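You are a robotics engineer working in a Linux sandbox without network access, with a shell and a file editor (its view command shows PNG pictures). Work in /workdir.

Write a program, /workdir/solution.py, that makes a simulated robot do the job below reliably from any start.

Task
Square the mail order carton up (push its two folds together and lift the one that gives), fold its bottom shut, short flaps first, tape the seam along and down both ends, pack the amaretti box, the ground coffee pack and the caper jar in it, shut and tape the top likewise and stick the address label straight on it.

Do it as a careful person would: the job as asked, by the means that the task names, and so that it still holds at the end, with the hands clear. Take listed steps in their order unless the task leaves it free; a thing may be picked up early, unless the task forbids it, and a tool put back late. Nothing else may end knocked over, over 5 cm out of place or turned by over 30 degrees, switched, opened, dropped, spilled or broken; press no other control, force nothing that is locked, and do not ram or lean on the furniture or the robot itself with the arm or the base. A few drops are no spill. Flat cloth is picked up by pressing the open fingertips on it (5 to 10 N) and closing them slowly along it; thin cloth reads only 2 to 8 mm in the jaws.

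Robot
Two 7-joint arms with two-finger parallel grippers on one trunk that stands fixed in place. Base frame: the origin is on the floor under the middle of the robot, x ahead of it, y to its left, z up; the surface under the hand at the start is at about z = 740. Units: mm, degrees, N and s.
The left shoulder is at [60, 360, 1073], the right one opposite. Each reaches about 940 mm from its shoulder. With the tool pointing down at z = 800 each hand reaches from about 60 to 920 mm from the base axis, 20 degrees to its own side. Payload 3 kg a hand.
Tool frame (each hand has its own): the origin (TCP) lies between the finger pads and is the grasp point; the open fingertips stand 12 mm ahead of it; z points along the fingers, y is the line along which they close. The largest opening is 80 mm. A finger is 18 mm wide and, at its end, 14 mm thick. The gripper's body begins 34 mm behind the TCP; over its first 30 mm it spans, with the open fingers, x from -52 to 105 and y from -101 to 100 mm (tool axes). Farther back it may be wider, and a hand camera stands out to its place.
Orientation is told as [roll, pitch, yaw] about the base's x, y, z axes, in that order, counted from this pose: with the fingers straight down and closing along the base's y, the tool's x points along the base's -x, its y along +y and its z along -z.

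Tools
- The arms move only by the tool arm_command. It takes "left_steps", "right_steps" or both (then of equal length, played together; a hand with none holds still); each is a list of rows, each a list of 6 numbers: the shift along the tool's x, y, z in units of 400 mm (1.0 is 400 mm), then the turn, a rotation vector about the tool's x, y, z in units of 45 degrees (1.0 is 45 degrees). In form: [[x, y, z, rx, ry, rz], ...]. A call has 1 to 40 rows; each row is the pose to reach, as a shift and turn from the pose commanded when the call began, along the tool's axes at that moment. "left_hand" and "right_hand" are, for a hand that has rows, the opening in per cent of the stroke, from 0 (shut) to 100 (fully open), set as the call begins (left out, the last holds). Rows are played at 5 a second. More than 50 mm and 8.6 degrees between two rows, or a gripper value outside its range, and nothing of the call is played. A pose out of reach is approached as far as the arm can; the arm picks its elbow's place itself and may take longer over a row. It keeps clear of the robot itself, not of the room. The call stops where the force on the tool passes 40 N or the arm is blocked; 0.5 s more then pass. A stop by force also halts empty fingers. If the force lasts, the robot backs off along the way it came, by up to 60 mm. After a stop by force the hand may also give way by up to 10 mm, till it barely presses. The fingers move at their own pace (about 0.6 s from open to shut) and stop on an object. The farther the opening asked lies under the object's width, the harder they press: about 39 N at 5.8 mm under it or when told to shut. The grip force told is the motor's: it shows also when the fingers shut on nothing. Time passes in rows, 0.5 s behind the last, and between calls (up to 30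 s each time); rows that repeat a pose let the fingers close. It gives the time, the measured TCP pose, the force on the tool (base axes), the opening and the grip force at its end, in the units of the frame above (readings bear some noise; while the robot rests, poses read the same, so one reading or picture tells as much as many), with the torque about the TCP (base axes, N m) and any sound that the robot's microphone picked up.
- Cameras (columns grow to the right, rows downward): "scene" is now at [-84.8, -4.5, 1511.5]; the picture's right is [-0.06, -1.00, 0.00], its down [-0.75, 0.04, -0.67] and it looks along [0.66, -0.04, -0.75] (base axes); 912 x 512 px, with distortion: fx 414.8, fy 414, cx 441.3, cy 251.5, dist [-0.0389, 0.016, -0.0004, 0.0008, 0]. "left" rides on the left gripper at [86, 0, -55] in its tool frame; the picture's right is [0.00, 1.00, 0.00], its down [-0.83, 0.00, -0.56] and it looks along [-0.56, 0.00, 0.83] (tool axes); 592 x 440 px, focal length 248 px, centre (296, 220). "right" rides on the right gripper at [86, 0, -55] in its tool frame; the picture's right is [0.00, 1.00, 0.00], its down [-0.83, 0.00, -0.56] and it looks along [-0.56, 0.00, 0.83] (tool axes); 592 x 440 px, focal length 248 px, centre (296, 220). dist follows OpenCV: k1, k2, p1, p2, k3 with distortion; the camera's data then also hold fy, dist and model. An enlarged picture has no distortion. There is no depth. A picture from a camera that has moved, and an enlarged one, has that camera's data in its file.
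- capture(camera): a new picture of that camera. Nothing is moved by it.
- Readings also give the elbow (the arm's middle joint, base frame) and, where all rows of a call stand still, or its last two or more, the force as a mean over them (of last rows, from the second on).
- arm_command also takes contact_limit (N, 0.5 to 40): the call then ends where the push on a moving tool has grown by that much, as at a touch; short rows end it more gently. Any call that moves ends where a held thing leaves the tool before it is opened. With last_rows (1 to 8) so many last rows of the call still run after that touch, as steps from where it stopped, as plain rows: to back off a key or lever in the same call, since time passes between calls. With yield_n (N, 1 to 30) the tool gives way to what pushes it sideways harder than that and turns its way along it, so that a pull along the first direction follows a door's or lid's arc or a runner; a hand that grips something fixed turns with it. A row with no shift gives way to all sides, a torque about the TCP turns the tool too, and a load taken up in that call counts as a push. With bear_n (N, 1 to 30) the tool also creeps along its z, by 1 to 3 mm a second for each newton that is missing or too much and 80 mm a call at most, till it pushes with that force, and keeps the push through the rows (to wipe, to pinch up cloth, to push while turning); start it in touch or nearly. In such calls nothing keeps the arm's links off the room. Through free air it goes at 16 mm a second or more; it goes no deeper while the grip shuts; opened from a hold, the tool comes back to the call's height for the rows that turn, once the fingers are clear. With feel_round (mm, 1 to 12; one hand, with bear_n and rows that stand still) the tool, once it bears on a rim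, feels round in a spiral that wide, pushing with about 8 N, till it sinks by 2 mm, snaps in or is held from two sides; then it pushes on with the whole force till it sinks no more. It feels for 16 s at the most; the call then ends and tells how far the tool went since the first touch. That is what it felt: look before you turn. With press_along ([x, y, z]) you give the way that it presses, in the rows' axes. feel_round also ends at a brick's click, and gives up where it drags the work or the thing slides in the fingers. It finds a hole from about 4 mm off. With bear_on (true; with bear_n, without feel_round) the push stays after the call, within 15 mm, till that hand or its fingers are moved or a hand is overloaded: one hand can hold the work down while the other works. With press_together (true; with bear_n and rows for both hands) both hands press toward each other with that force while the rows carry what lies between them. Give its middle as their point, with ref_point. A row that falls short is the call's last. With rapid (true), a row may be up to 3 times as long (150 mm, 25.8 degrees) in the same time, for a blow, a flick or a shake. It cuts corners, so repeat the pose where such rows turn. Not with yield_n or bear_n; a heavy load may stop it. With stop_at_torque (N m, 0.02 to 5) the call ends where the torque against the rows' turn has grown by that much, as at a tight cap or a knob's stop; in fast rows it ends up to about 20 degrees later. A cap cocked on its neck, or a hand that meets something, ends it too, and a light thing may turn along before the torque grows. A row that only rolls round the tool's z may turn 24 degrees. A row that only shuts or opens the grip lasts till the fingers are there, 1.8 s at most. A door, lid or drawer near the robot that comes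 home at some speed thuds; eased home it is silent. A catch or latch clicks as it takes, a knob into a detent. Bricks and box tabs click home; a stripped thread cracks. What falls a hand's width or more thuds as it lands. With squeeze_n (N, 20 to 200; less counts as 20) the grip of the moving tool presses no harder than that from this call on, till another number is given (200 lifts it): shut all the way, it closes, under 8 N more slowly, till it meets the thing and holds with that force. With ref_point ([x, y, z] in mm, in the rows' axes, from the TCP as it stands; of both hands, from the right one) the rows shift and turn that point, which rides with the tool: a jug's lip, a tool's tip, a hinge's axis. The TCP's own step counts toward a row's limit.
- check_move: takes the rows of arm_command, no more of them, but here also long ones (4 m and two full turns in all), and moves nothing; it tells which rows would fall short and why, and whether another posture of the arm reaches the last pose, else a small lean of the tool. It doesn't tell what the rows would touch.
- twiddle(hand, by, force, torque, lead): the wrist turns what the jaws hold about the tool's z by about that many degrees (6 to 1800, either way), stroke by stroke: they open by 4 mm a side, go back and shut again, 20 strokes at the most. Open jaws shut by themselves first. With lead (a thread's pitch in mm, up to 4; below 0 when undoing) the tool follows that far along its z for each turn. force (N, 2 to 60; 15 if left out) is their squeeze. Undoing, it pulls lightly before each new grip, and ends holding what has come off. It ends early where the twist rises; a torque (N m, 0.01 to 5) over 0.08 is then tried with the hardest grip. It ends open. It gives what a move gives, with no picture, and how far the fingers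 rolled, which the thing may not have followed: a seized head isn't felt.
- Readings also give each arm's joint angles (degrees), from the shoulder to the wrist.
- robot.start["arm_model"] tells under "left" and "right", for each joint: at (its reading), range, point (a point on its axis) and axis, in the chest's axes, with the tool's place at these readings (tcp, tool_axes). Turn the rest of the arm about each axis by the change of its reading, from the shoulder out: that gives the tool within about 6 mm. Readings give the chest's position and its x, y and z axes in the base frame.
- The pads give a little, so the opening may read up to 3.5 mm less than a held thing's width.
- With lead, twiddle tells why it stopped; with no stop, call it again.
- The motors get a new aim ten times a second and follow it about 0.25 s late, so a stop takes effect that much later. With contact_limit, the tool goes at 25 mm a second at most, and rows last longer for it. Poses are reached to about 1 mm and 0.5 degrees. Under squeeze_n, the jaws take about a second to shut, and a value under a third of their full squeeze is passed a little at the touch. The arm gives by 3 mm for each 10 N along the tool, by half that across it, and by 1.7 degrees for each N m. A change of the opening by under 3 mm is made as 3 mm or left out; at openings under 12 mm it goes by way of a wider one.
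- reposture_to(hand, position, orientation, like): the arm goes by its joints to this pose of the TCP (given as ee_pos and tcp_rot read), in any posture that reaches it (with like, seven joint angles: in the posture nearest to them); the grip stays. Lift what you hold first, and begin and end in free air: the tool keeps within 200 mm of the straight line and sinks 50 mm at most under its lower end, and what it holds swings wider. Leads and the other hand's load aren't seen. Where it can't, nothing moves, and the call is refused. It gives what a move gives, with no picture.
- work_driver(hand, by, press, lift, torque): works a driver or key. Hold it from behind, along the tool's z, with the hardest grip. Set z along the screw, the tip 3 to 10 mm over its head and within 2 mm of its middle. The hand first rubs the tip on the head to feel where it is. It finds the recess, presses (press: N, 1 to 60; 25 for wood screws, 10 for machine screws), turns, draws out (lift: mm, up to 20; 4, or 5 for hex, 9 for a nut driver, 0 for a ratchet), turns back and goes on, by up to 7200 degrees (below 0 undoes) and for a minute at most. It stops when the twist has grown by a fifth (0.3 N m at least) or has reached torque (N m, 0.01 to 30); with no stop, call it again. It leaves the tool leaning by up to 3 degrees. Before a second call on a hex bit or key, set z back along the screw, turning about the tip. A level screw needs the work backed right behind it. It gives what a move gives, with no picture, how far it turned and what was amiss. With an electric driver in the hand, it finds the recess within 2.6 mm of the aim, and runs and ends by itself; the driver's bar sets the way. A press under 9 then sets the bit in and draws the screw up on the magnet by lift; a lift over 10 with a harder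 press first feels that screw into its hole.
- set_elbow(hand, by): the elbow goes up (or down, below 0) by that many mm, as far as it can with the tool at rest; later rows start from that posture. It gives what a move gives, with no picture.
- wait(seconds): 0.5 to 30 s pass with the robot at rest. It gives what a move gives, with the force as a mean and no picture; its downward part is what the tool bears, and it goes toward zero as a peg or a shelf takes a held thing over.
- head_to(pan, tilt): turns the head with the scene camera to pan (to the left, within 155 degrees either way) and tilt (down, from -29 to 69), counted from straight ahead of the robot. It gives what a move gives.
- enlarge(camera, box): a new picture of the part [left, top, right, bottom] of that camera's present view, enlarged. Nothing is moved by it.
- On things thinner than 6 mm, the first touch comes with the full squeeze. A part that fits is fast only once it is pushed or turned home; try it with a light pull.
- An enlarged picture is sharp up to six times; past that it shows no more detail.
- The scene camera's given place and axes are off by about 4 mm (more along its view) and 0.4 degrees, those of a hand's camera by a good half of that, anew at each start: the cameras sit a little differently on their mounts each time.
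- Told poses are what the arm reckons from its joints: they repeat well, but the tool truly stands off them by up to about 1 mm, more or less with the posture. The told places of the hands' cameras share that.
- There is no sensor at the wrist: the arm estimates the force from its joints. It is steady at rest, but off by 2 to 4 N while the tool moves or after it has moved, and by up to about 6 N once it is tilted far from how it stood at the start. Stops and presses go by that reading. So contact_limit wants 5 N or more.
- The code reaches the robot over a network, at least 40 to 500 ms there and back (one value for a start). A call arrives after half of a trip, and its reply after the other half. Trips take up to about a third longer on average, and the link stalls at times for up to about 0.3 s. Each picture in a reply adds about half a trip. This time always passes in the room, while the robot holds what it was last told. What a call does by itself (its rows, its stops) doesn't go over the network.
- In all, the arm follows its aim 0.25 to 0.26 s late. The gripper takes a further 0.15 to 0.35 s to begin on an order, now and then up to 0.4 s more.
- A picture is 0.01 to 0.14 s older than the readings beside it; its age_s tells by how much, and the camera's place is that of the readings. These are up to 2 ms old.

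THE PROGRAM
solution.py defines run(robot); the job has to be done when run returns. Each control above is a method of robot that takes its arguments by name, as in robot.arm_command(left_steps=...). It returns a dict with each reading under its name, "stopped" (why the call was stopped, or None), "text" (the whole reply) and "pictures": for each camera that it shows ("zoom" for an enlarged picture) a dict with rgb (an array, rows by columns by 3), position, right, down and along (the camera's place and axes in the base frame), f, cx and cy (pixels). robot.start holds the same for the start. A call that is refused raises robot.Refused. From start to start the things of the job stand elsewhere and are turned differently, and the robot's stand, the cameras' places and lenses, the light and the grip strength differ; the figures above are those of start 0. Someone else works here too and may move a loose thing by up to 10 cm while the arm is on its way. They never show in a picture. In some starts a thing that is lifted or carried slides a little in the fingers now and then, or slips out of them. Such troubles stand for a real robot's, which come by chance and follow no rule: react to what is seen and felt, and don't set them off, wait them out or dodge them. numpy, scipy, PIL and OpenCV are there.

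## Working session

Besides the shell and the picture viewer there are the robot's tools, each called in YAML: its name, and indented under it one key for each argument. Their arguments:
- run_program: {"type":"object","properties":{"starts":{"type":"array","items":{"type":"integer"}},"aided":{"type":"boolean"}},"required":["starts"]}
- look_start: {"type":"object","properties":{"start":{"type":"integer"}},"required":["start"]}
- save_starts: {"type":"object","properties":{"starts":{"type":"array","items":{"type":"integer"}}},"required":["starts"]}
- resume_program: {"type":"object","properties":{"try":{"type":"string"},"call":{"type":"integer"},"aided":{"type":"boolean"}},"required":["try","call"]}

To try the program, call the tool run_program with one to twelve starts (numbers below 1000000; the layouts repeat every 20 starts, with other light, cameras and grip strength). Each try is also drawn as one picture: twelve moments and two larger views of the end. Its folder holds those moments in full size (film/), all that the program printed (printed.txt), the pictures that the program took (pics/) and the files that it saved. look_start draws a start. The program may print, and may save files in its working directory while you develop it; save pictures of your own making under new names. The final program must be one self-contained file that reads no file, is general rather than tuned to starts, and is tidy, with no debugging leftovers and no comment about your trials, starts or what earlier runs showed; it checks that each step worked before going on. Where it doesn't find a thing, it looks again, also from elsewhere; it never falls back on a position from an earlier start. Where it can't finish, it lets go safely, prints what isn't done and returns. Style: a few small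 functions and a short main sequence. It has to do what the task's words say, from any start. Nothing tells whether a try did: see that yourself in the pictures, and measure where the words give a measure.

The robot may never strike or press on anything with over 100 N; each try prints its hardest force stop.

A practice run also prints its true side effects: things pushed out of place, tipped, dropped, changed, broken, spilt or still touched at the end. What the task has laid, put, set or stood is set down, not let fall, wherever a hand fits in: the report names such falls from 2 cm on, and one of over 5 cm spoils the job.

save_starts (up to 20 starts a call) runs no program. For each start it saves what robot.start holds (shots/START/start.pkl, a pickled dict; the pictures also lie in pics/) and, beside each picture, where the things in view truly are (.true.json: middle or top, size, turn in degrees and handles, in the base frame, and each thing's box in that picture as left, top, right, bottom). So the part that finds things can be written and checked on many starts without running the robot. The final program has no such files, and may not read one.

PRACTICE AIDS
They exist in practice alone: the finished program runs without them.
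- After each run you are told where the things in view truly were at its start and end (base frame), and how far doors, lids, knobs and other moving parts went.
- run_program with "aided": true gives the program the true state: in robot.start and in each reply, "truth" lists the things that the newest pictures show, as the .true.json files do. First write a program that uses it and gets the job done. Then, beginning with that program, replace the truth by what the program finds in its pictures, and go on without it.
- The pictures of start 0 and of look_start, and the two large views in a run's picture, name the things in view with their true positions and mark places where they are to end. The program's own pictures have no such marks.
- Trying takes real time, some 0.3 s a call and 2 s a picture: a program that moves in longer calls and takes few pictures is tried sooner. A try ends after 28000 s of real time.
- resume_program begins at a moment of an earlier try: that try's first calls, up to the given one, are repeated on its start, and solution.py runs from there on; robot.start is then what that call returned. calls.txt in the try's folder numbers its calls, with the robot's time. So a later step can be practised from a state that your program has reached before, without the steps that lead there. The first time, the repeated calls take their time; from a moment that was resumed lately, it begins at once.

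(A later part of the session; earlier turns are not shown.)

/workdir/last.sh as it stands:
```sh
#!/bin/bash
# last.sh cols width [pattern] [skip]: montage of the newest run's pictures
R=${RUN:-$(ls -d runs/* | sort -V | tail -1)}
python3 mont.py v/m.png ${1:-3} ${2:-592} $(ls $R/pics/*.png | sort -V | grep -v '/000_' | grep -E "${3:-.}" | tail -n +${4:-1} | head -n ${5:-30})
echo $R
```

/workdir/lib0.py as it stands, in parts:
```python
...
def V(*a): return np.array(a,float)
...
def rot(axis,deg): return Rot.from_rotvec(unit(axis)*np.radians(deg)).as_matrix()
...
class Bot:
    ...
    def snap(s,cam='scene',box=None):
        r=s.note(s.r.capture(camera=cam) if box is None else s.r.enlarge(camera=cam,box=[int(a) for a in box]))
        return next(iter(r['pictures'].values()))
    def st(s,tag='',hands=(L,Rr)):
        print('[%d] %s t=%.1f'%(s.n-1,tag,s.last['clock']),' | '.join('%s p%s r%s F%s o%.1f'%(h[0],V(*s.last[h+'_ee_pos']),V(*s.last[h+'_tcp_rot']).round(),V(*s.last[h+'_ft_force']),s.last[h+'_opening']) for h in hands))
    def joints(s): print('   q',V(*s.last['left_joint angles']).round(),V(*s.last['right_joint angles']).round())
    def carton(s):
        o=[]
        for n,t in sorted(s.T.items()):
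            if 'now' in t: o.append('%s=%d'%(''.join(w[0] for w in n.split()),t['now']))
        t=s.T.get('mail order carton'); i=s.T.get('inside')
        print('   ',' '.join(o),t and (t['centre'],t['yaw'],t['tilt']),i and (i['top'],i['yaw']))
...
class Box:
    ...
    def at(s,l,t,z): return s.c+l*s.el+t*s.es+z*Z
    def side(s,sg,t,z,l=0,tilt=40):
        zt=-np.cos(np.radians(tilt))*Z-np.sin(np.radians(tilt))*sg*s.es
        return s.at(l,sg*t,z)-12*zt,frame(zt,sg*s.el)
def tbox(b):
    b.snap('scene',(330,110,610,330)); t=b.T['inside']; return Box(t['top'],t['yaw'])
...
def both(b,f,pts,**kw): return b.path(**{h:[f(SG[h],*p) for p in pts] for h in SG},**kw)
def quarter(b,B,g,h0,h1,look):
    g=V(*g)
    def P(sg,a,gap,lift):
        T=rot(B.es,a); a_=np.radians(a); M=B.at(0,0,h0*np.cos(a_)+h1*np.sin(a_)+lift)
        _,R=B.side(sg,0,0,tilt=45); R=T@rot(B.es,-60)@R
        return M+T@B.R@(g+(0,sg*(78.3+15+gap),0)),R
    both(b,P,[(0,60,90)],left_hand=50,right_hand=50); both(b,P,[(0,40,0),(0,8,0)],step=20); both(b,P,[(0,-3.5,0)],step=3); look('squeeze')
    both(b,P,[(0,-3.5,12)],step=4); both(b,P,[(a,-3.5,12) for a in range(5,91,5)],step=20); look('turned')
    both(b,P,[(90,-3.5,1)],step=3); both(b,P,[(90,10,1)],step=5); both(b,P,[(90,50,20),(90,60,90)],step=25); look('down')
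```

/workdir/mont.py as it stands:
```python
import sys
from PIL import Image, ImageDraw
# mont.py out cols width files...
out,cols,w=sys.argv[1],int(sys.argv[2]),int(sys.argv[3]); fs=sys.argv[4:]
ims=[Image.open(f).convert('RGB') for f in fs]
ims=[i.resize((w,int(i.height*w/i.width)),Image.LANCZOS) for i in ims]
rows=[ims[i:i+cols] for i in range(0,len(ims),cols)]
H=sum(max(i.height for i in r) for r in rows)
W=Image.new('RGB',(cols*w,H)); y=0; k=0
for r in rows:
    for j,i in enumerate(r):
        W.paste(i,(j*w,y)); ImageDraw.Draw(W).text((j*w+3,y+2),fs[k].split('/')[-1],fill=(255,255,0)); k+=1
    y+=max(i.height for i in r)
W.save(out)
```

resume_program:
  try: "031_start9"
  call: 206
  aided: true

```text
start 9: the program ran to its end; ended at 333 s after 23 calls; force stops 1, the hardest at 45 N; side effects: none; picture: runs/032_start9/film.png
truly, at the start (base frame, mm): mail order carton middle [560.0, -135.0, 742.0], turned -90.0 degrees; amaretti box middle [468.0, 77.0, 765.0], turned 88.0 degrees; mail order carton inside top [510.0, -135.0, 818.0], turned -90.0 degrees; ground coffee pack middle [444.0, 243.0, 762.0], turned -133.0 degrees; caper jar middle [576.0, 191.0, 770.0], turned 104.0 degrees; address label middle [665.0, 150.0, 815.0], turned -90.0 degrees; label feeder middle [691.0, 150.0, 777.0], turned -90.0 degrees; mail order carton back bottom flap middle [466.0, -285.0, 751.0], turned to 0.0 degrees (shut 90.0, open 0.0); mail order carton back wall middle [560.0, -285.0, 751.0], turned to 178.0 degrees (shut 90.0, open 0.0); mail order carton front bottom flap middle [466.0, -135.0, 742.0], turned to 0.0 degrees (shut 90.0, open 0.0); mail order carton left bottom flap middle [470.0, -100.0, 748.0], turned to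 0.0 degrees (shut 90.0, open 0.0); mail order carton left wall middle [560.0, -100.0, 748.0], turned to 2.0 degrees (shut 90.0, open 0.0); mail order carton back top flap middle [654.0, -285.0, 751.0], turned to 0.0 degrees (shut 90.0, open 0.0); mail order carton front top flap middle [654.0, -135.0, 742.0], turned to 0.0 degrees (shut 90.0, open 0.0); mail order carton left top flap middle [650.0, -100.0, 748.0], turned to 0.0 degrees (shut 90.0, open 0.0)
truly, at the end (base frame, mm): mail order carton middle [673.0, -200.0, 871.0], turned 1.0 degrees; amaretti box middle [467.0, 81.0, 765.0], turned 89.0 degrees; mail order carton inside top [671.0, -124.0, 921.0], turned 1.0 degrees; ground coffee pack middle [444.0, 243.0, 762.0], turned -133.0 degrees; caper jar middle [576.0, 191.0, 770.0], turned 104.0 degrees; address label middle [665.0, 150.0, 815.0], turned -90.0 degrees; mail order carton back wall middle [671.0, -47.0, 871.0], turned to 90.3 degrees (shut 90.0, open 0.0); mail order carton back bottom flap middle [671.0, -85.0, 927.0], turned to 90.6 degrees (shut 90.0, open 0.0); mail order carton front bottom flap middle [672.0, -162.0, 927.0], turned to 90.5 degrees (shut 90.0, open 0.0); mail order carton left bottom flap middle [597.0, -125.0, 916.0], turned to 101.5 degrees (shut 90.0, open 0.0); mail order carton front top flap middle [673.0, -200.0, 778.0], turned to 1.0 degrees (shut 90.0, open 0.0); mail order carton back top flap middle [671.0, -47.0, 778.0], turned to -0.2 degrees (shut 90.0, open 0.0); mail order carton left wall middle [560.0, -125.0, 871.0], turned to 89.7 degrees (shut 90.0, open 0.0); mail order carton right wall middle [784.0, -122.0, 871.0], turned to 89.7 degrees (shut 90.0, open 0.0); label feeder middle [691.0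, 150.0, 777.0], turned -90.0 degrees; mail order carton left top flap middle [559.0, -125.0, 782.0], turned to -1.0 degrees (shut 90.0, open 0.0)
truly, parts that move: mail order carton back bottom flap turns from 90 (shut) to 0 (open) degrees: 0 at the start, 0 to 90.6 on the way, 90.6 at the end; mail order carton back wall turns from 90 (shut) to 0 (open) degrees: 178 at the start, 90.3 to 178 on the way, 90.3 at the end; mail order carton front bottom flap turns from 90 (shut) to 0 (open) degrees: 0 at the start, 0 to 90.6 on the way, 90.5 at the end; mail order carton left bottom flap turns from 90 (shut) to 0 (open) degrees: 0 at the start, 0 to 102.3 on the way, 101.5 at the end; mail order carton left wall turns from 90 (shut) to 0 (open) degrees: 2 at the start, 2 to 89.7 on the way, 89.7 at the end; mail order carton back top flap turns from 90 (shut) to 0 (open) degrees: 0 at the start, -0.5 to 1.4 on the way, -0.2 at the end; mail order carton front top flap turns from 90 (shut) to 0 (open) degrees: 0 at the start, 0 to 1 on the way, 1 at the end; mail order carton left top flap turns from 90 (shut) to 0 (open) degrees: 0 at the start, -1.3 to 0 on the way, -1 at the end
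[4] squeeze t=301.5 l p[587.5 -32.1 898. ] r[  68.  -20. -130.] F[ 0.7 10.1 -1.1] o39.9 | r p[ 589.3 -219.   895.8] r[-68. -21. 131.] F[-1.5 -6.2  1.8] o39.9
    bbf=90 btf=1 bw=90 fbf=90 ftf=0 lbf=102 ltf=-1 lw=89 rw=89 ([628.0, -202.0, 871.0], 1.0, 90) ([627.0, -125.0, 921.0], 1.0)
[7] turned t=307.1 l p[688.6 -31.  906.3] r[-39. -38. -62.] F[-0.2  8.1  1.7] o39.9 | r p[ 690.6 -217.3  905.4] r[ 39. -37.  64.] F[-3.4 -4.8 -2.1] o39.9
    bbf=90 btf=0 bw=90 fbf=90 ftf=1 lbf=101 ltf=-1 lw=89 rw=89 ([642.0, -202.0, 871.0], 1.0, 90) ([641.0, -125.0, 921.0], 1.0)
[11] down t=311.7 l p[687.3  30.7 984.5] r[-39. -38. -63.] F[1.4 2.6 0. ] o39.9 | r p[ 691.7 -276.3  983.6] r[ 39. -37.  64.] F[-1.  -1.4 -0.9] o39.9
    bbf=90 btf=0 bw=90 fbf=90 ftf=1 lbf=101 ltf=-1 lw=89 rw=89 ([642.0, -201.0, 871.0], 1.0, 90) ([641.0, -124.0, 921.0], 1.0)
[15] squeeze t=318.8 l p[604.5 -32.  898.5] r[  68.  -20. -130.] F[ 0.   8.9 -0.5] o39.9 | r p[ 606.6 -219.   898.6] r[-68. -20. 131.] F[-1.5 -4.8  3. ] o39.9
    bbf=90 btf=0 bw=90 fbf=90 ftf=1 lbf=101 ltf=-1 lw=89 rw=89 ([643.0, -202.0, 871.0], 1.0, 90) ([641.0, -125.0, 921.0], 1.0)
  resync left [670.4 -33.4 869.7] [663.2 -30.7 929.4] 22.3
  resync right [ 673.6 -213.   869.7] [ 665.7 -217.8  929.3] 22.5
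  [18] stopped in row 16 (right hand): the force on the tool passed its limit at 45 N (the readings are from after the stop); the commanded pose is now the measured one
[18] turned t=323.9 l p[663.2 -30.7 929.4] r[-11. -45. -81.] F[ 1.2  6.1 -3.4] o39.9 | r p[ 665.7 -217.8  929.3] r[ 11. -45.  84.] F[ 1.2 -3.5 -3. ] o39.0
    bbf=90 btf=0 bw=90 fbf=90 ftf=0 lbf=101 ltf=-1 lw=89 rw=89 ([671.0, -201.0, 872.0], 1.0, 90) ([670.0, -125.0, 921.0], 1.0)
[22] down t=333.1 l p[666.6  28.4 950.4] r[-39. -38. -62.] F[ 0.5  3.3 -0.1] o39.9 | r p[ 672.8 -275.5  950. ] r[ 39. -38.  65.] F[-2.2  0.  -0.5] o36.9
    bbf=90 btf=0 bw=90 fbf=90 ftf=1 lbf=101 ltf=-1 lw=89 rw=89 ([673.0, -200.0, 871.0], 1.0, 90) ([671.0, -124.0, 921.0], 1.0)
```

```bash
cd /workdir && ./last.sh 3 500 'zoom' 3
```

```text
runs/032_start9
```

View /workdir/v/m.png

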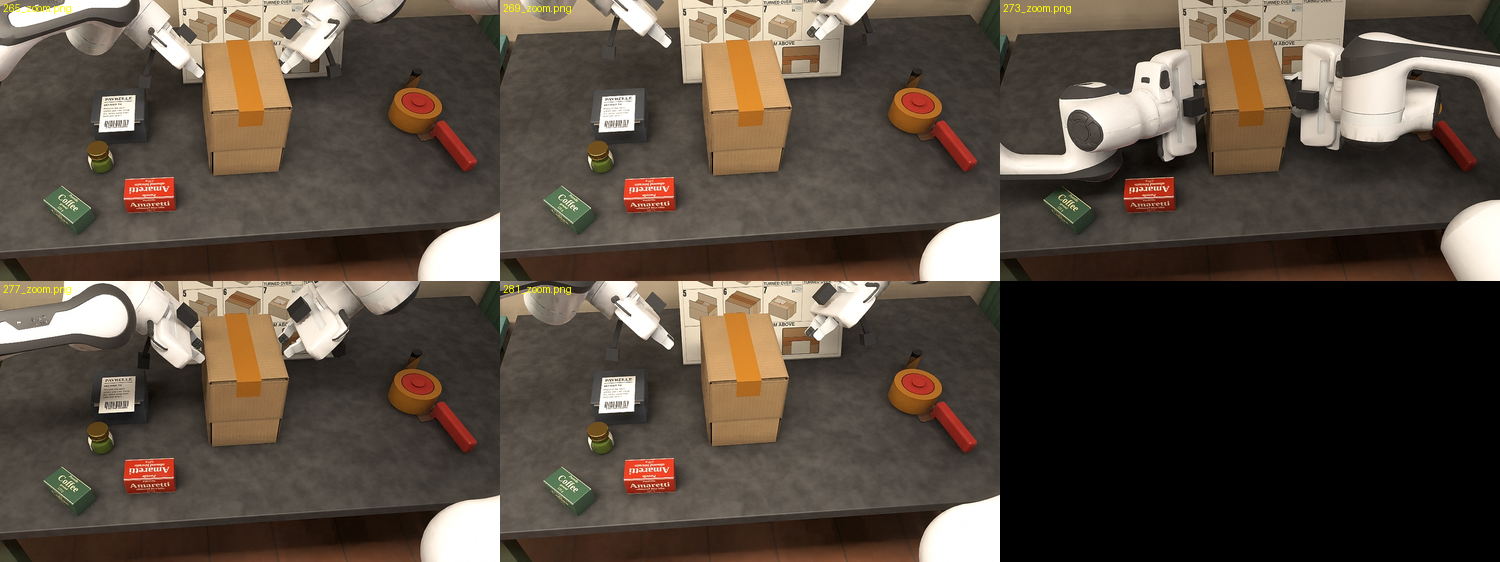

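```bash
cd /workdir && cat lib0.py - > solution.py <<'E'
def run(robot):
    b=Bot(robot)
    def look(tag=''): b.st(tag); b.snap('scene',(330,110,610,330)); t=b.T['mail order carton']; print('    ',t['centre'],t['yaw'],t['tilt'],b.T['inside']['top'])
    B=tbox(b)
    def P(sg,gap,z,tilt,a=0):
        p,R=B.side(sg,78.3+gap+9*np.cos(np.radians(tilt)),150,tilt=tilt); M=B.at(0,0,150); T=rot(B.es,a)
        return M+T@(p-M)+z*Z,T@R
    for tilt in (45,75):
        both(b,P,[(40,30,tilt),(8,0,tilt)],step=20,left_hand=50,right_hand=50); both(b,P,[(-3.5,0,tilt)],step=3); look('squeeze')
        both(b,P,[(-3.5,40,tilt)],step=4); look('lift')
        both(b,P,[(-3.5,50,tilt,20)],step=4,ang=4); look('turn'); b.joints()
        both(b,P,[(-3.5,40,tilt,0),(-3.5,0,tilt,0)],step=4,ang=4); both(b,P,[(10,0,tilt,0)],step=4)
E
```

```text
(no output)
```

resume_program:
  try: "031_start9"
  call: 206
  aided: true

```text
start 9: the program ran to its end; ended at 320 s after 19 calls; force stops 1, the hardest at 49 N; side effects: none; picture: runs/033_start9/film.png
truly, at the start (base frame, mm): mail order carton middle [560.0, -135.0, 742.0], turned -90.0 degrees; amaretti box middle [468.0, 77.0, 765.0], turned 88.0 degrees; mail order carton inside top [510.0, -135.0, 818.0], turned -90.0 degrees; ground coffee pack middle [444.0, 243.0, 762.0], turned -133.0 degrees; caper jar middle [576.0, 191.0, 770.0], turned 104.0 degrees; address label middle [665.0, 150.0, 815.0], turned -90.0 degrees; label feeder middle [691.0, 150.0, 777.0], turned -90.0 degrees; mail order carton back bottom flap middle [466.0, -285.0, 751.0], turned to 0.0 degrees (shut 90.0, open 0.0); mail order carton back wall middle [560.0, -285.0, 751.0], turned to 178.0 degrees (shut 90.0,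 open 0.0); mail order carton front bottom flap middle [466.0, -135.0, 742.0], turned to 0.0 degrees (shut 90.0, open 0.0); mail order carton left bottom flap middle [470.0, -100.0, 748.0], turned to 0.0 degrees (shut 90.0, open 0.0); mail order carton left wall middle [560.0, -100.0, 748.0], turned to 2.0 degrees (shut 90.0, open 0.0); mail order carton back top flap middle [654.0, -285.0, 751.0], turned to 0.0 degrees (shut 90.0, open 0.0); mail order carton front top flap middle [654.0, -135.0, 742.0], turned to 0.0 degrees (shut 90.0, open 0.0); mail order carton left top flap middle [650.0, -100.0, 748.0], turned to 0.0 degrees (shut 90.0, open 0.0)
truly, at the end (base frame, mm): mail order carton middle [628.0, -200.0, 871.0], turned 1.0 degrees; amaretti box middle [467.0, 81.0, 765.0], turned 89.0 degrees; mail order carton inside top [627.0, -123.0, 921.0], turned 1.0 degrees; ground coffee pack middle [444.0, 243.0, 762.0], turned -133.0 degrees; caper jar middle [576.0, 191.0, 770.0], turned 104.0 degrees; address label middle [665.0, 150.0, 815.0], turned -90.0 degrees; mail order carton back wall middle [626.0, -46.0, 871.0], turned to 90.3 degrees (shut 90.0, open 0.0); mail order carton back bottom flap middle [627.0, -85.0, 927.0], turned to 90.6 degrees (shut 90.0, open 0.0); mail order carton front bottom flap middle [627.0, -162.0, 927.0], turned to 90.5 degrees (shut 90.0, open 0.0); mail order carton back top flap middle [626.0, -47.0, 778.0], turned to 0.3 degrees (shut 90.0, open 0.0); mail order carton front top flap middle [628.0, -200.0, 778.0], turned to 0.7 degrees (shut 90.0, open 0.0); mail order carton left bottom flap middle [552.0, -124.0, 915.0], turned to 102.2 degrees (shut 90.0, open 0.0); mail order carton right bottom flap middle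 [701.0, -122.0, 918.0], turned to 98.5 degrees (shut 90.0, open 0.0); mail order carton right wall middle [739.0, -121.0, 871.0], turned to 89.7 degrees (shut 90.0, open 0.0); mail order carton left wall middle [515.0, -125.0, 871.0], turned to 89.7 degrees (shut 90.0, open 0.0); mail order carton right top flap middle [738.0, -122.0, 782.0], turned to 1.1 degrees (shut 90.0, open 0.0)
truly, parts that move: mail order carton back bottom flap turns from 90 (shut) to 0 (open) degrees: 0 at the start, 0 to 90.6 on the way, 90.6 at the end; mail order carton back wall turns from 90 (shut) to 0 (open) degrees: 178 at the start, 90.3 to 178 on the way, 90.3 at the end; mail order carton front bottom flap turns from 90 (shut) to 0 (open) degrees: 0 at the start, 0 to 90.6 on the way, 90.5 at the end; mail order carton left bottom flap turns from 90 (shut) to 0 (open) degrees: 0 at the start, 0 to 102.3 on the way, 102.2 at the end; mail order carton left wall turns from 90 (shut) to 0 (open) degrees: 2 at the start, 2 to 89.7 on the way, 89.7 at the end; mail order carton back top flap turns from 90 (shut) to 0 (open) degrees: 0 at the start, -0.5 to 1.4 on the way, 0.3 at the end; mail order carton front top flap turns from 90 (shut) to 0 (open) degrees: 0 at the start, 0 to 1 on the way, 0.7 at the end; mail order carton left top flap turns from 90 (shut) to 0 (open) degrees: 0 at the start, -1.3 to 0 on the way, -1.3 at the end
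[3] squeeze t=295.6 l p[627.6 -31.  898. ] r[  0. -45. -89.] F[0.1 7.3 0.1] o39.9 | r p[ 629.2 -217.7  897.9] r[ -0. -44.  91.] F[-0.1 -3.5 -0.1] o39.9
     [628.0, -201.0, 871.0] 1.0 90 [627.0, -125.0, 921.0]
[5] lift t=298.4 l p[626.5 -33.8 938.3] r[  0. -45. -89.] F[-1.3  1.8 -0.3] o39.9 | r p[ 628.6 -214.7  938.2] r[ -0. -45.  91.] F[-2.7  1.2 -1.5] o39.9
     [628.0, -201.0, 871.0] 1.0 90 [627.0, -124.0, 921.0]
[7] turn t=300.2 l p[628.6 -34.7 947.5] r[-27. -41. -70.] F[0.3 0.8 1.5] o39.9 | r p[ 631.4 -215.3  947. ] r[ 27. -41.  72.] F[-1.4  1.1 -0.5] o39.9
     [628.0, -201.0, 871.0] 1.0 90 [627.0, -124.0, 921.0]
   q [ -6.  39.  38.  99.  34.  48. -79.] [   7.   25.   -6.  106.   49.   76. -106.]
  resync left [625.4 -34.4 898.5] [628.4 -33.5 930.8] 1.0
  resync right [ 628.6 -213.6  898.5] [ 632.4 -217.9  930. ] 0.9
  [9] stopped in row 14 (left hand): the force on the tool passed its limit at 49 N (the readings are from after the stop); the commanded pose is now the measured one
[12] squeeze t=309.6 l p[626.7 -31.5 890.8] r[  2. -75. -90.] F[-1.1  8.4  0.6] o40.2 | r p[ 628.4 -216.6  890.8] r[ -0. -75.  91.] F[-1.8 -5.3 -0.7] o39.9
     [629.0, -201.0, 871.0] 1.0 90 [627.0, -124.0, 921.0]
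[14] lift t=312.4 l p[626.6 -31.5 930. ] r[  2. -75. -90.] F[ 0.9  9.1 -1.1] o40.2 | r p[ 628.6 -216.5  930.5] r[  0. -75.  91.] F[-1.5 -5.3 -0.7] o39.9
     [629.0, -201.0, 911.0] 1.0 90 [627.0, -124.0, 961.0]
[16] turn t=314.2 l p[627.2 -30.8 939.9] r[-54. -65. -37.] F[-1.1  9.  -0.4] o39.9 | r p[ 629.1 -216.2  940.1] r[ 54. -65.  40.] F[ 0.9 -4.8 -1.8] o39.9
     [623.0, -201.0, 921.0] 1.0 90 [639.0, -124.0, 968.0]
   q [ -28.   56.   62.  107.   54.   35. -108.] [  -6.   30.    2.  111.   72.   85. -121.]
```

```bash
cd /workdir && python3 - <<'E'
s=open('lib0.py').read()
s=s[:s.index('def quarter')]+'''def quarter(b,B,g,h0,h1,R0_,look):
    g=V(*g)
    def P(sg,a,gap,lift):
        T=rot(B.es,a); a_=np.radians(a); M=B.at(0,0,h0*np.cos(a_)+h1*np.sin(a_)+lift)
        return M+T@B.R@(g+(0,sg*(78.3+13.5+gap),0)),T@R0_(sg)
    both(b,P,[(0,40,30)],left_hand=50,right_hand=50); both(b,P,[(0,8,0)],step=20); both(b,P,[(0,-4,0)],step=3); look('squeeze')
    both(b,P,[(0,-4,12)],step=4); both(b,P,[(a,-4,12) for a in range(5,91,5)],step=20); look('turned')
    both(b,P,[(90,-4,1)],step=3); both(b,P,[(90,10,1)],step=5); both(b,P,[(90,40,30)],step=25); look('down'); b.joints()
def turn_over(b,B,look):
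    quarter(b,B,(-68,0,75),94.7,114,lambda sg:B.side(sg,0,0,tilt=82)[1],look)
    quarter(b,B,(-15.5,0,68),114,94.7,lambda sg:rot(B.es,-90)@B.side(sg,0,0,tilt=78)[1]@rot(Z,180),look)
def splay(b,B,look,peak=100):
    def P(sg,t,z): return B.side(sg,t,112+z,tilt=25)
    def arc(ph,r=58):
        a=np.radians(ph); n=2+9*abs(np.cos(a-np.radians(25))); return 76.5+r*np.sin(a)-n*np.cos(a),r*np.cos(a)+n*np.sin(a)
    both(b,P,[(130,130),(52,100)],step=25,left_hand=50,right_hand=50); both(b,P,[(52,58)],step=10); look('in')
    both(b,P,[arc(a) for a in range(0,51,5)],step=6); look('50')
    both(b,P,[arc(a) for a in range(55,peak+1,5)],step=6); look('peak')
    both(b,P,[arc(a) for a in range(peak,39,-10)]+[(120,130)],step=15); look('free')
'''
open('lib0.py','w').write(s)
E
cat lib0.py - > solution.py <<'E'
def run(robot):
    b=Bot(robot)
    def look(tag=''): b.st(tag); b.snap('scene',(330,110,610,330)); b.carton()
    B=tbox(b)
    turn_over(b,B,look)
    both(b,lambda sg:B.side(sg,170,260,tilt=40),[()])
    B=tbox(b); splay(b,B,look)
E
```

```text
(no output)
```

resume_program:
  try: "031_start9"
  call: 206
  aided: true

```text
start 9: the program ran to its end; ended at 330 s after 34 calls; force stops 0; side effects: none; picture: runs/034_start9/film.png
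truly, at the start (base frame, mm): mail order carton middle [560.0, -135.0, 742.0], turned -90.0 degrees; amaretti box middle [468.0, 77.0, 765.0], turned 88.0 degrees; mail order carton inside top [510.0, -135.0, 818.0], turned -90.0 degrees; ground coffee pack middle [444.0, 243.0, 762.0], turned -133.0 degrees; caper jar middle [576.0, 191.0, 770.0], turned 104.0 degrees; address label middle [665.0, 150.0, 815.0], turned -90.0 degrees; label feeder middle [691.0, 150.0, 777.0], turned -90.0 degrees; mail order carton back bottom flap middle [466.0, -285.0, 751.0], turned to 0.0 degrees (shut 90.0, open 0.0); mail order carton back wall middle [560.0, -285.0, 751.0], turned to 178.0 degrees (shut 90.0, open 0.0); mail order carton front bottom flap middle [466.0, -135.0, 742.0], turned to 0.0 degrees (shut 90.0, open 0.0); mail order carton left bottom flap middle [470.0, -100.0, 748.0], turned to 0.0 degrees (shut 90.0, open 0.0); mail order carton left wall middle [560.0, -100.0, 748.0], turned to 2.0 degrees (shut 90.0, open 0.0); mail order carton back top flap middle [654.0, -285.0, 751.0], turned to 0.0 degrees (shut 90.0, open 0.0); mail order carton front top flap middle [654.0, -135.0, 742.0], turned to 0.0 degrees (shut 90.0, open 0.0); mail order carton left top flap middle [650.0, -100.0, 748.0], turned to 0.0 degrees (shut 90.0, open 0.0)
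truly, at the end (base frame, mm): mail order carton middle [629.0, -201.0, 797.0], turned -179.0 degrees; amaretti box middle [467.0, 81.0, 765.0], turned 89.0 degrees; ground coffee pack middle [444.0, 243.0, 762.0], turned -133.0 degrees; caper jar middle [576.0, 191.0, 770.0], turned 104.0 degrees; address label middle [665.0, 150.0, 815.0], turned -90.0 degrees; mail order carton front top flap middle [629.0, -200.0, 891.0], turned to 0.8 degrees (shut 90.0, open 0.0); mail order carton back top flap middle [627.0, -48.0, 891.0], turned to 0.7 degrees (shut 90.0, open 0.0); mail order carton back wall middle [627.0, -47.0, 797.0], turned to 90.3 degrees (shut 90.0, open 0.0); mail order carton left top flap middle [741.0, -123.0, 887.0], turned to -1.2 degrees (shut 90.0, open 0.0); mail order carton right top flap middle [517.0, -125.0, 887.0], turned to 1.1 degrees (shut 90.0, open 0.0); label feeder middle [691.0, 150.0, 777.0], turned -90.0 degrees; mail order carton left wall middle [740.0, -123.0, 797.0], turned to 89.7 degrees (shut 90.0, open 0.0); mail order carton front bottom flap middle [629.0, -163.0, 742.0], turned to 90.5 degrees (shut 90.0, open 0.0); mail order carton back bottom flap middle [627.0, -85.0, 742.0], turned to 90.6 degrees (shut 90.0, open 0.0); mail order carton left bottom flap middle [702.0, -123.0, 752.0], turned to 99.2 degrees (shut 90.0, open 0.0); mail order carton right wall middle [516.0, -125.0, 797.0], turned to 89.7 degrees (shut 90.0, open 0.0)
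truly, parts that move: mail order carton back bottom flap turns from 90 (shut) to 0 (open) degrees: 0 at the start, 0 to 90.6 on the way, 90.6 at the end; mail order carton back wall turns from 90 (shut) to 0 (open) degrees: 178 at the start, 90.3 to 178 on the way, 90.3 at the end; mail order carton front bottom flap turns from 90 (shut) to 0 (open) degrees: 0 at the start, 0 to 90.6 on the way, 90.5 at the end; mail order carton left bottom flap turns from 90 (shut) to 0 (open) degrees: 0 at the start, 0 to 102.3 on the way, 99.2 at the end; mail order carton left wall turns from 90 (shut) to 0 (open) degrees: 2 at the start, 2 to 89.7 on the way, 89.7 at the end; mail order carton back top flap turns from 90 (shut) to 0 (open) degrees: 0 at the start, 0 to 1.4 on the way, 0.7 at the end; mail order carton front top flap turns from 90 (shut) to 0 (open) degrees: 0 at the start, 0 to 0.8 on the way, 0.8 at the end; mail order carton left top flap turns from 90 (shut) to 0 (open) degrees: 0 at the start, -1.3 to 0 on the way, -1.2 at the end
216.   862.1] r[  2.  78. -88.] F[-1.8 -6.5 -0.3] o40.2
    bbf=90 btf=0 bw=90 fbf=90 ftf=0 lbf=99 ltf=-1 lw=89 rbf=95 rtf=1 rw=89 ([630.0, -201.0, 805.0], -180.0, 89) ([630.0, -123.0, 757.0], -180.0)
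[22] down t=320.9 l p[693.7   9.  880.1] r[-0. 78. 91.] F[0.3 2.3 0.4] o39.9 | r p[ 697.1 -255.8  879.7] r[ -1.  78. -90.] F[-1.8  0.8 -1.4] o39.9
    bbf=90 btf=0 bw=90 fbf=90 ftf=0 lbf=99 ltf=-1 lw=89 rbf=95 rtf=1 rw=89 ([629.0, -201.0, 797.0], -179.0, 90) ([630.0, -123.0, 757.0], -180.0)
   q [-14.  55.  39.  94.  71.  49.  43.] [-2. 46. -7. 95. 79. 90. 38.]
  resync left [ 623.9   53.7 1009.2] [660.7  31.4 943.2] 93.0
  resync right [ 630.1 -301.7 1009.2] [ 661.6 -279.5  947.6] 85.9
  resync left [630.  -65.9 962.9] [660.3  30.2 943.3] 93.1
  resync right [ 630.  -180.1  962.9] [ 659.6 -277.7  951.2] 79.2
  resync left [630.  -65.9 920.9] [659.6  30.3 943.4] 92.3
  resync right [ 630.  -180.1  920.9] [ 656.7 -270.   948.8] 72.7
[27] in t=326.4 l p[659.6  30.3 943.4] r[  61.   12. -163.] F[1.2 1.7 0.9] o39.9 | r p[ 656.7 -270.   948.8] r[53. -3. 28.] F[-2.9  1.3 -0.4] o39.9
    bbf=90 btf=0 bw=90 fbf=90 ftf=0 lbf=99 ltf=-1 lw=89 rbf=95 rtf=1 rw=89 ([629.0, -201.0, 797.0], -179.0, 90) ([630.0, -123.0, 757.0], -180.0)
  resync left [630.   -3.5 907.9] [659.6  29.8 943.4] 92.4
  resync right [ 630.  -242.5  907.9] [ 655.1 -265.2  947. ] 67.7
[29] 50 t=327.4 l p[659.6  29.8 943.4] r[  61.   12. -163.] F[1.4 1.6 1.7] o39.9 | r p[ 655.1 -265.2  947. ] r[51. -6. 31.] F[-2.6  2.3 -1.5] o39.9
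    bbf=90 btf=0 bw=90 fbf=90 ftf=0 lbf=99 ltf=-1 lw=89 rbf=95 rtf=1 rw=89 ([629.0, -201.0, 797.0], -179.0, 90) ([630.0, -123.0, 757.0], -180.0)
  resync left [630.   16.4 857.1] [659.4  29.5 942.5] 91.6
  resync right [ 630.  -262.4  857.1] [ 653.1 -263.2  943.4] 62.0
[31] peak t=328.5 l p[659.4  29.5 942.5] r[  61.   11. -162.] F[-0.3  2.6  1.2] o39.9 | r p[ 653.1 -263.2  943.4] r[48. -9. 35.] F[-2.5  0.4 -1.1] o39.9
    bbf=90 btf=0 bw=90 fbf=90 ftf=0 lbf=99 ltf=-1 lw=89 rbf=95 rtf=1 rw=89 ([629.0, -201.0, 797.0], -179.0, 90) ([630.0, -123.0, 757.0], -180.0)
  resync left [630.    2.1 992.9] [658.6  29.6 941.8] 91.3
  resync right [ 630.  -248.1  992.9] [ 650.9 -263.1  936.2] 57.2
[33] free t=329.7 l p[658.6  29.6 941.8] r[  61.   11. -162.] F[0.1 2.4 0.5] o39.9 | r p[ 650.9 -263.1  936.2] r[ 45. -12.  38.] F[-0.9  1.2 -0.6] o39.9
    bbf=90 btf=0 bw=90 fbf=90 ftf=0 lbf=99 ltf=-1 lw=89 rbf=95 rtf=1 rw=89 ([629.0, -201.0, 797.0], -179.0, 90) ([630.0, -123.0, 757.0], -180.0)
```

```bash
cd /workdir && head -12 runs/034_start9/printed.txt; ./last.sh 4 450 'zoom' 3
```

```text
[4] squeeze t=296.3 l p[559.5 -33.7 909. ] r[  1. -82. -90.] F[ 0.  10.1  1.8] o40.2 | r p[ 561.3 -217.7  909.1] r[  1. -82.  90.] F[-2.4 -8.3 -0.2] o40.2
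    bbf=90 btf=1 bw=90 fbf=90 ftf=0 lbf=102 ltf=-1 lw=89 rbf=98 rw=89 ([629.0, -202.0, 871.0], 1.0, 90) ([628.0, -125.0, 921.0], 1.0)
[7] turned t=301.9 l p[702.6 -30.8 932.8] r[-90.  -0.  -6.] F[ 0.7  8.1 -0.7] o40.2 | r p[ 704.3 -214.4  934. ] r[90. -0.  9.] F[-5.  -5.8 -0.2] o39.9
    bbf=90 btf=0 bw=90 fbf=90 ftf=0 lbf=100 ltf=-1 lw=89 rbf=97 rtf=1 rw=89 ([666.0, -200.0, 866.0], 102.0, 90) ([628.0, -125.0, 932.0], 1.0)
[11] down t=305.8 l p[700.4   9.1 951.6] r[-90.   0.  -7.] F[1.4 1.7 0. ] o39.9 | r p[ 703.7 -255.1  951. ] r[90.  0.  9.] F[-2.7  0.1  0.4] o39.9
    bbf=90 btf=0 bw=90 fbf=90 ftf=0 lbf=100 ltf=-1 lw=89 rbf=97 rtf=1 rw=89 ([667.0, -200.0, 853.0], 90.0, 90) ([628.0, -125.0, 932.0], 1.0)
   q [-19.  58.  44.  88.  65.  63. -41.] [ -6.  48.  -5.  86.  79. 106. -46.]
[15] squeeze t=311.3 l p[611.9 -33.1 921.8] r[-90.   0.  13.] F[ 0.  12.2  3.4] o39.9 | r p[ 613.4 -217.2  921.2] r[ 90.  -0. -11.] F[-0.3 -6.3 -1.1] o40.2
    bbf=90 btf=0 bw=90 fbf=90 ftf=0 lbf=100 ltf=-1 lw=89 rbf=97 rtf=1 rw=89 ([668.0, -201.0, 854.0], 90.0, 90) ([628.0, -125.0, 932.0], 1.0)
[18] turned t=316.9 l p[695.2 -31.8 862.5] r[-0. 78. 91.] F[-1.6  9.   1.3] o40.2 | r p[ 697.2 -216.   862.1] r[  2.  78. -88.] F[-1.8 -6.5 -0.3] o40.2
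    bbf=90 btf=0 bw=90 fbf=90 ftf=0 lbf=99 ltf=-1 lw=89 rbf=95 rtf=1 rw=89 ([630.0, -201.0, 805.0], -180.0, 89) ([630.0, -123.0, 757.0], -180.0)
[22] down t=320.9 l p[693.7   9.  880.1] r[-0. 78. 91.] F[0.3 2.3 0.4] o39.9 | r p[ 697.1 -255.8  879.7] r[ -1.  78. -90.] F[-1.8  0.8 -1.4] o39.9
runs/034_start9
```

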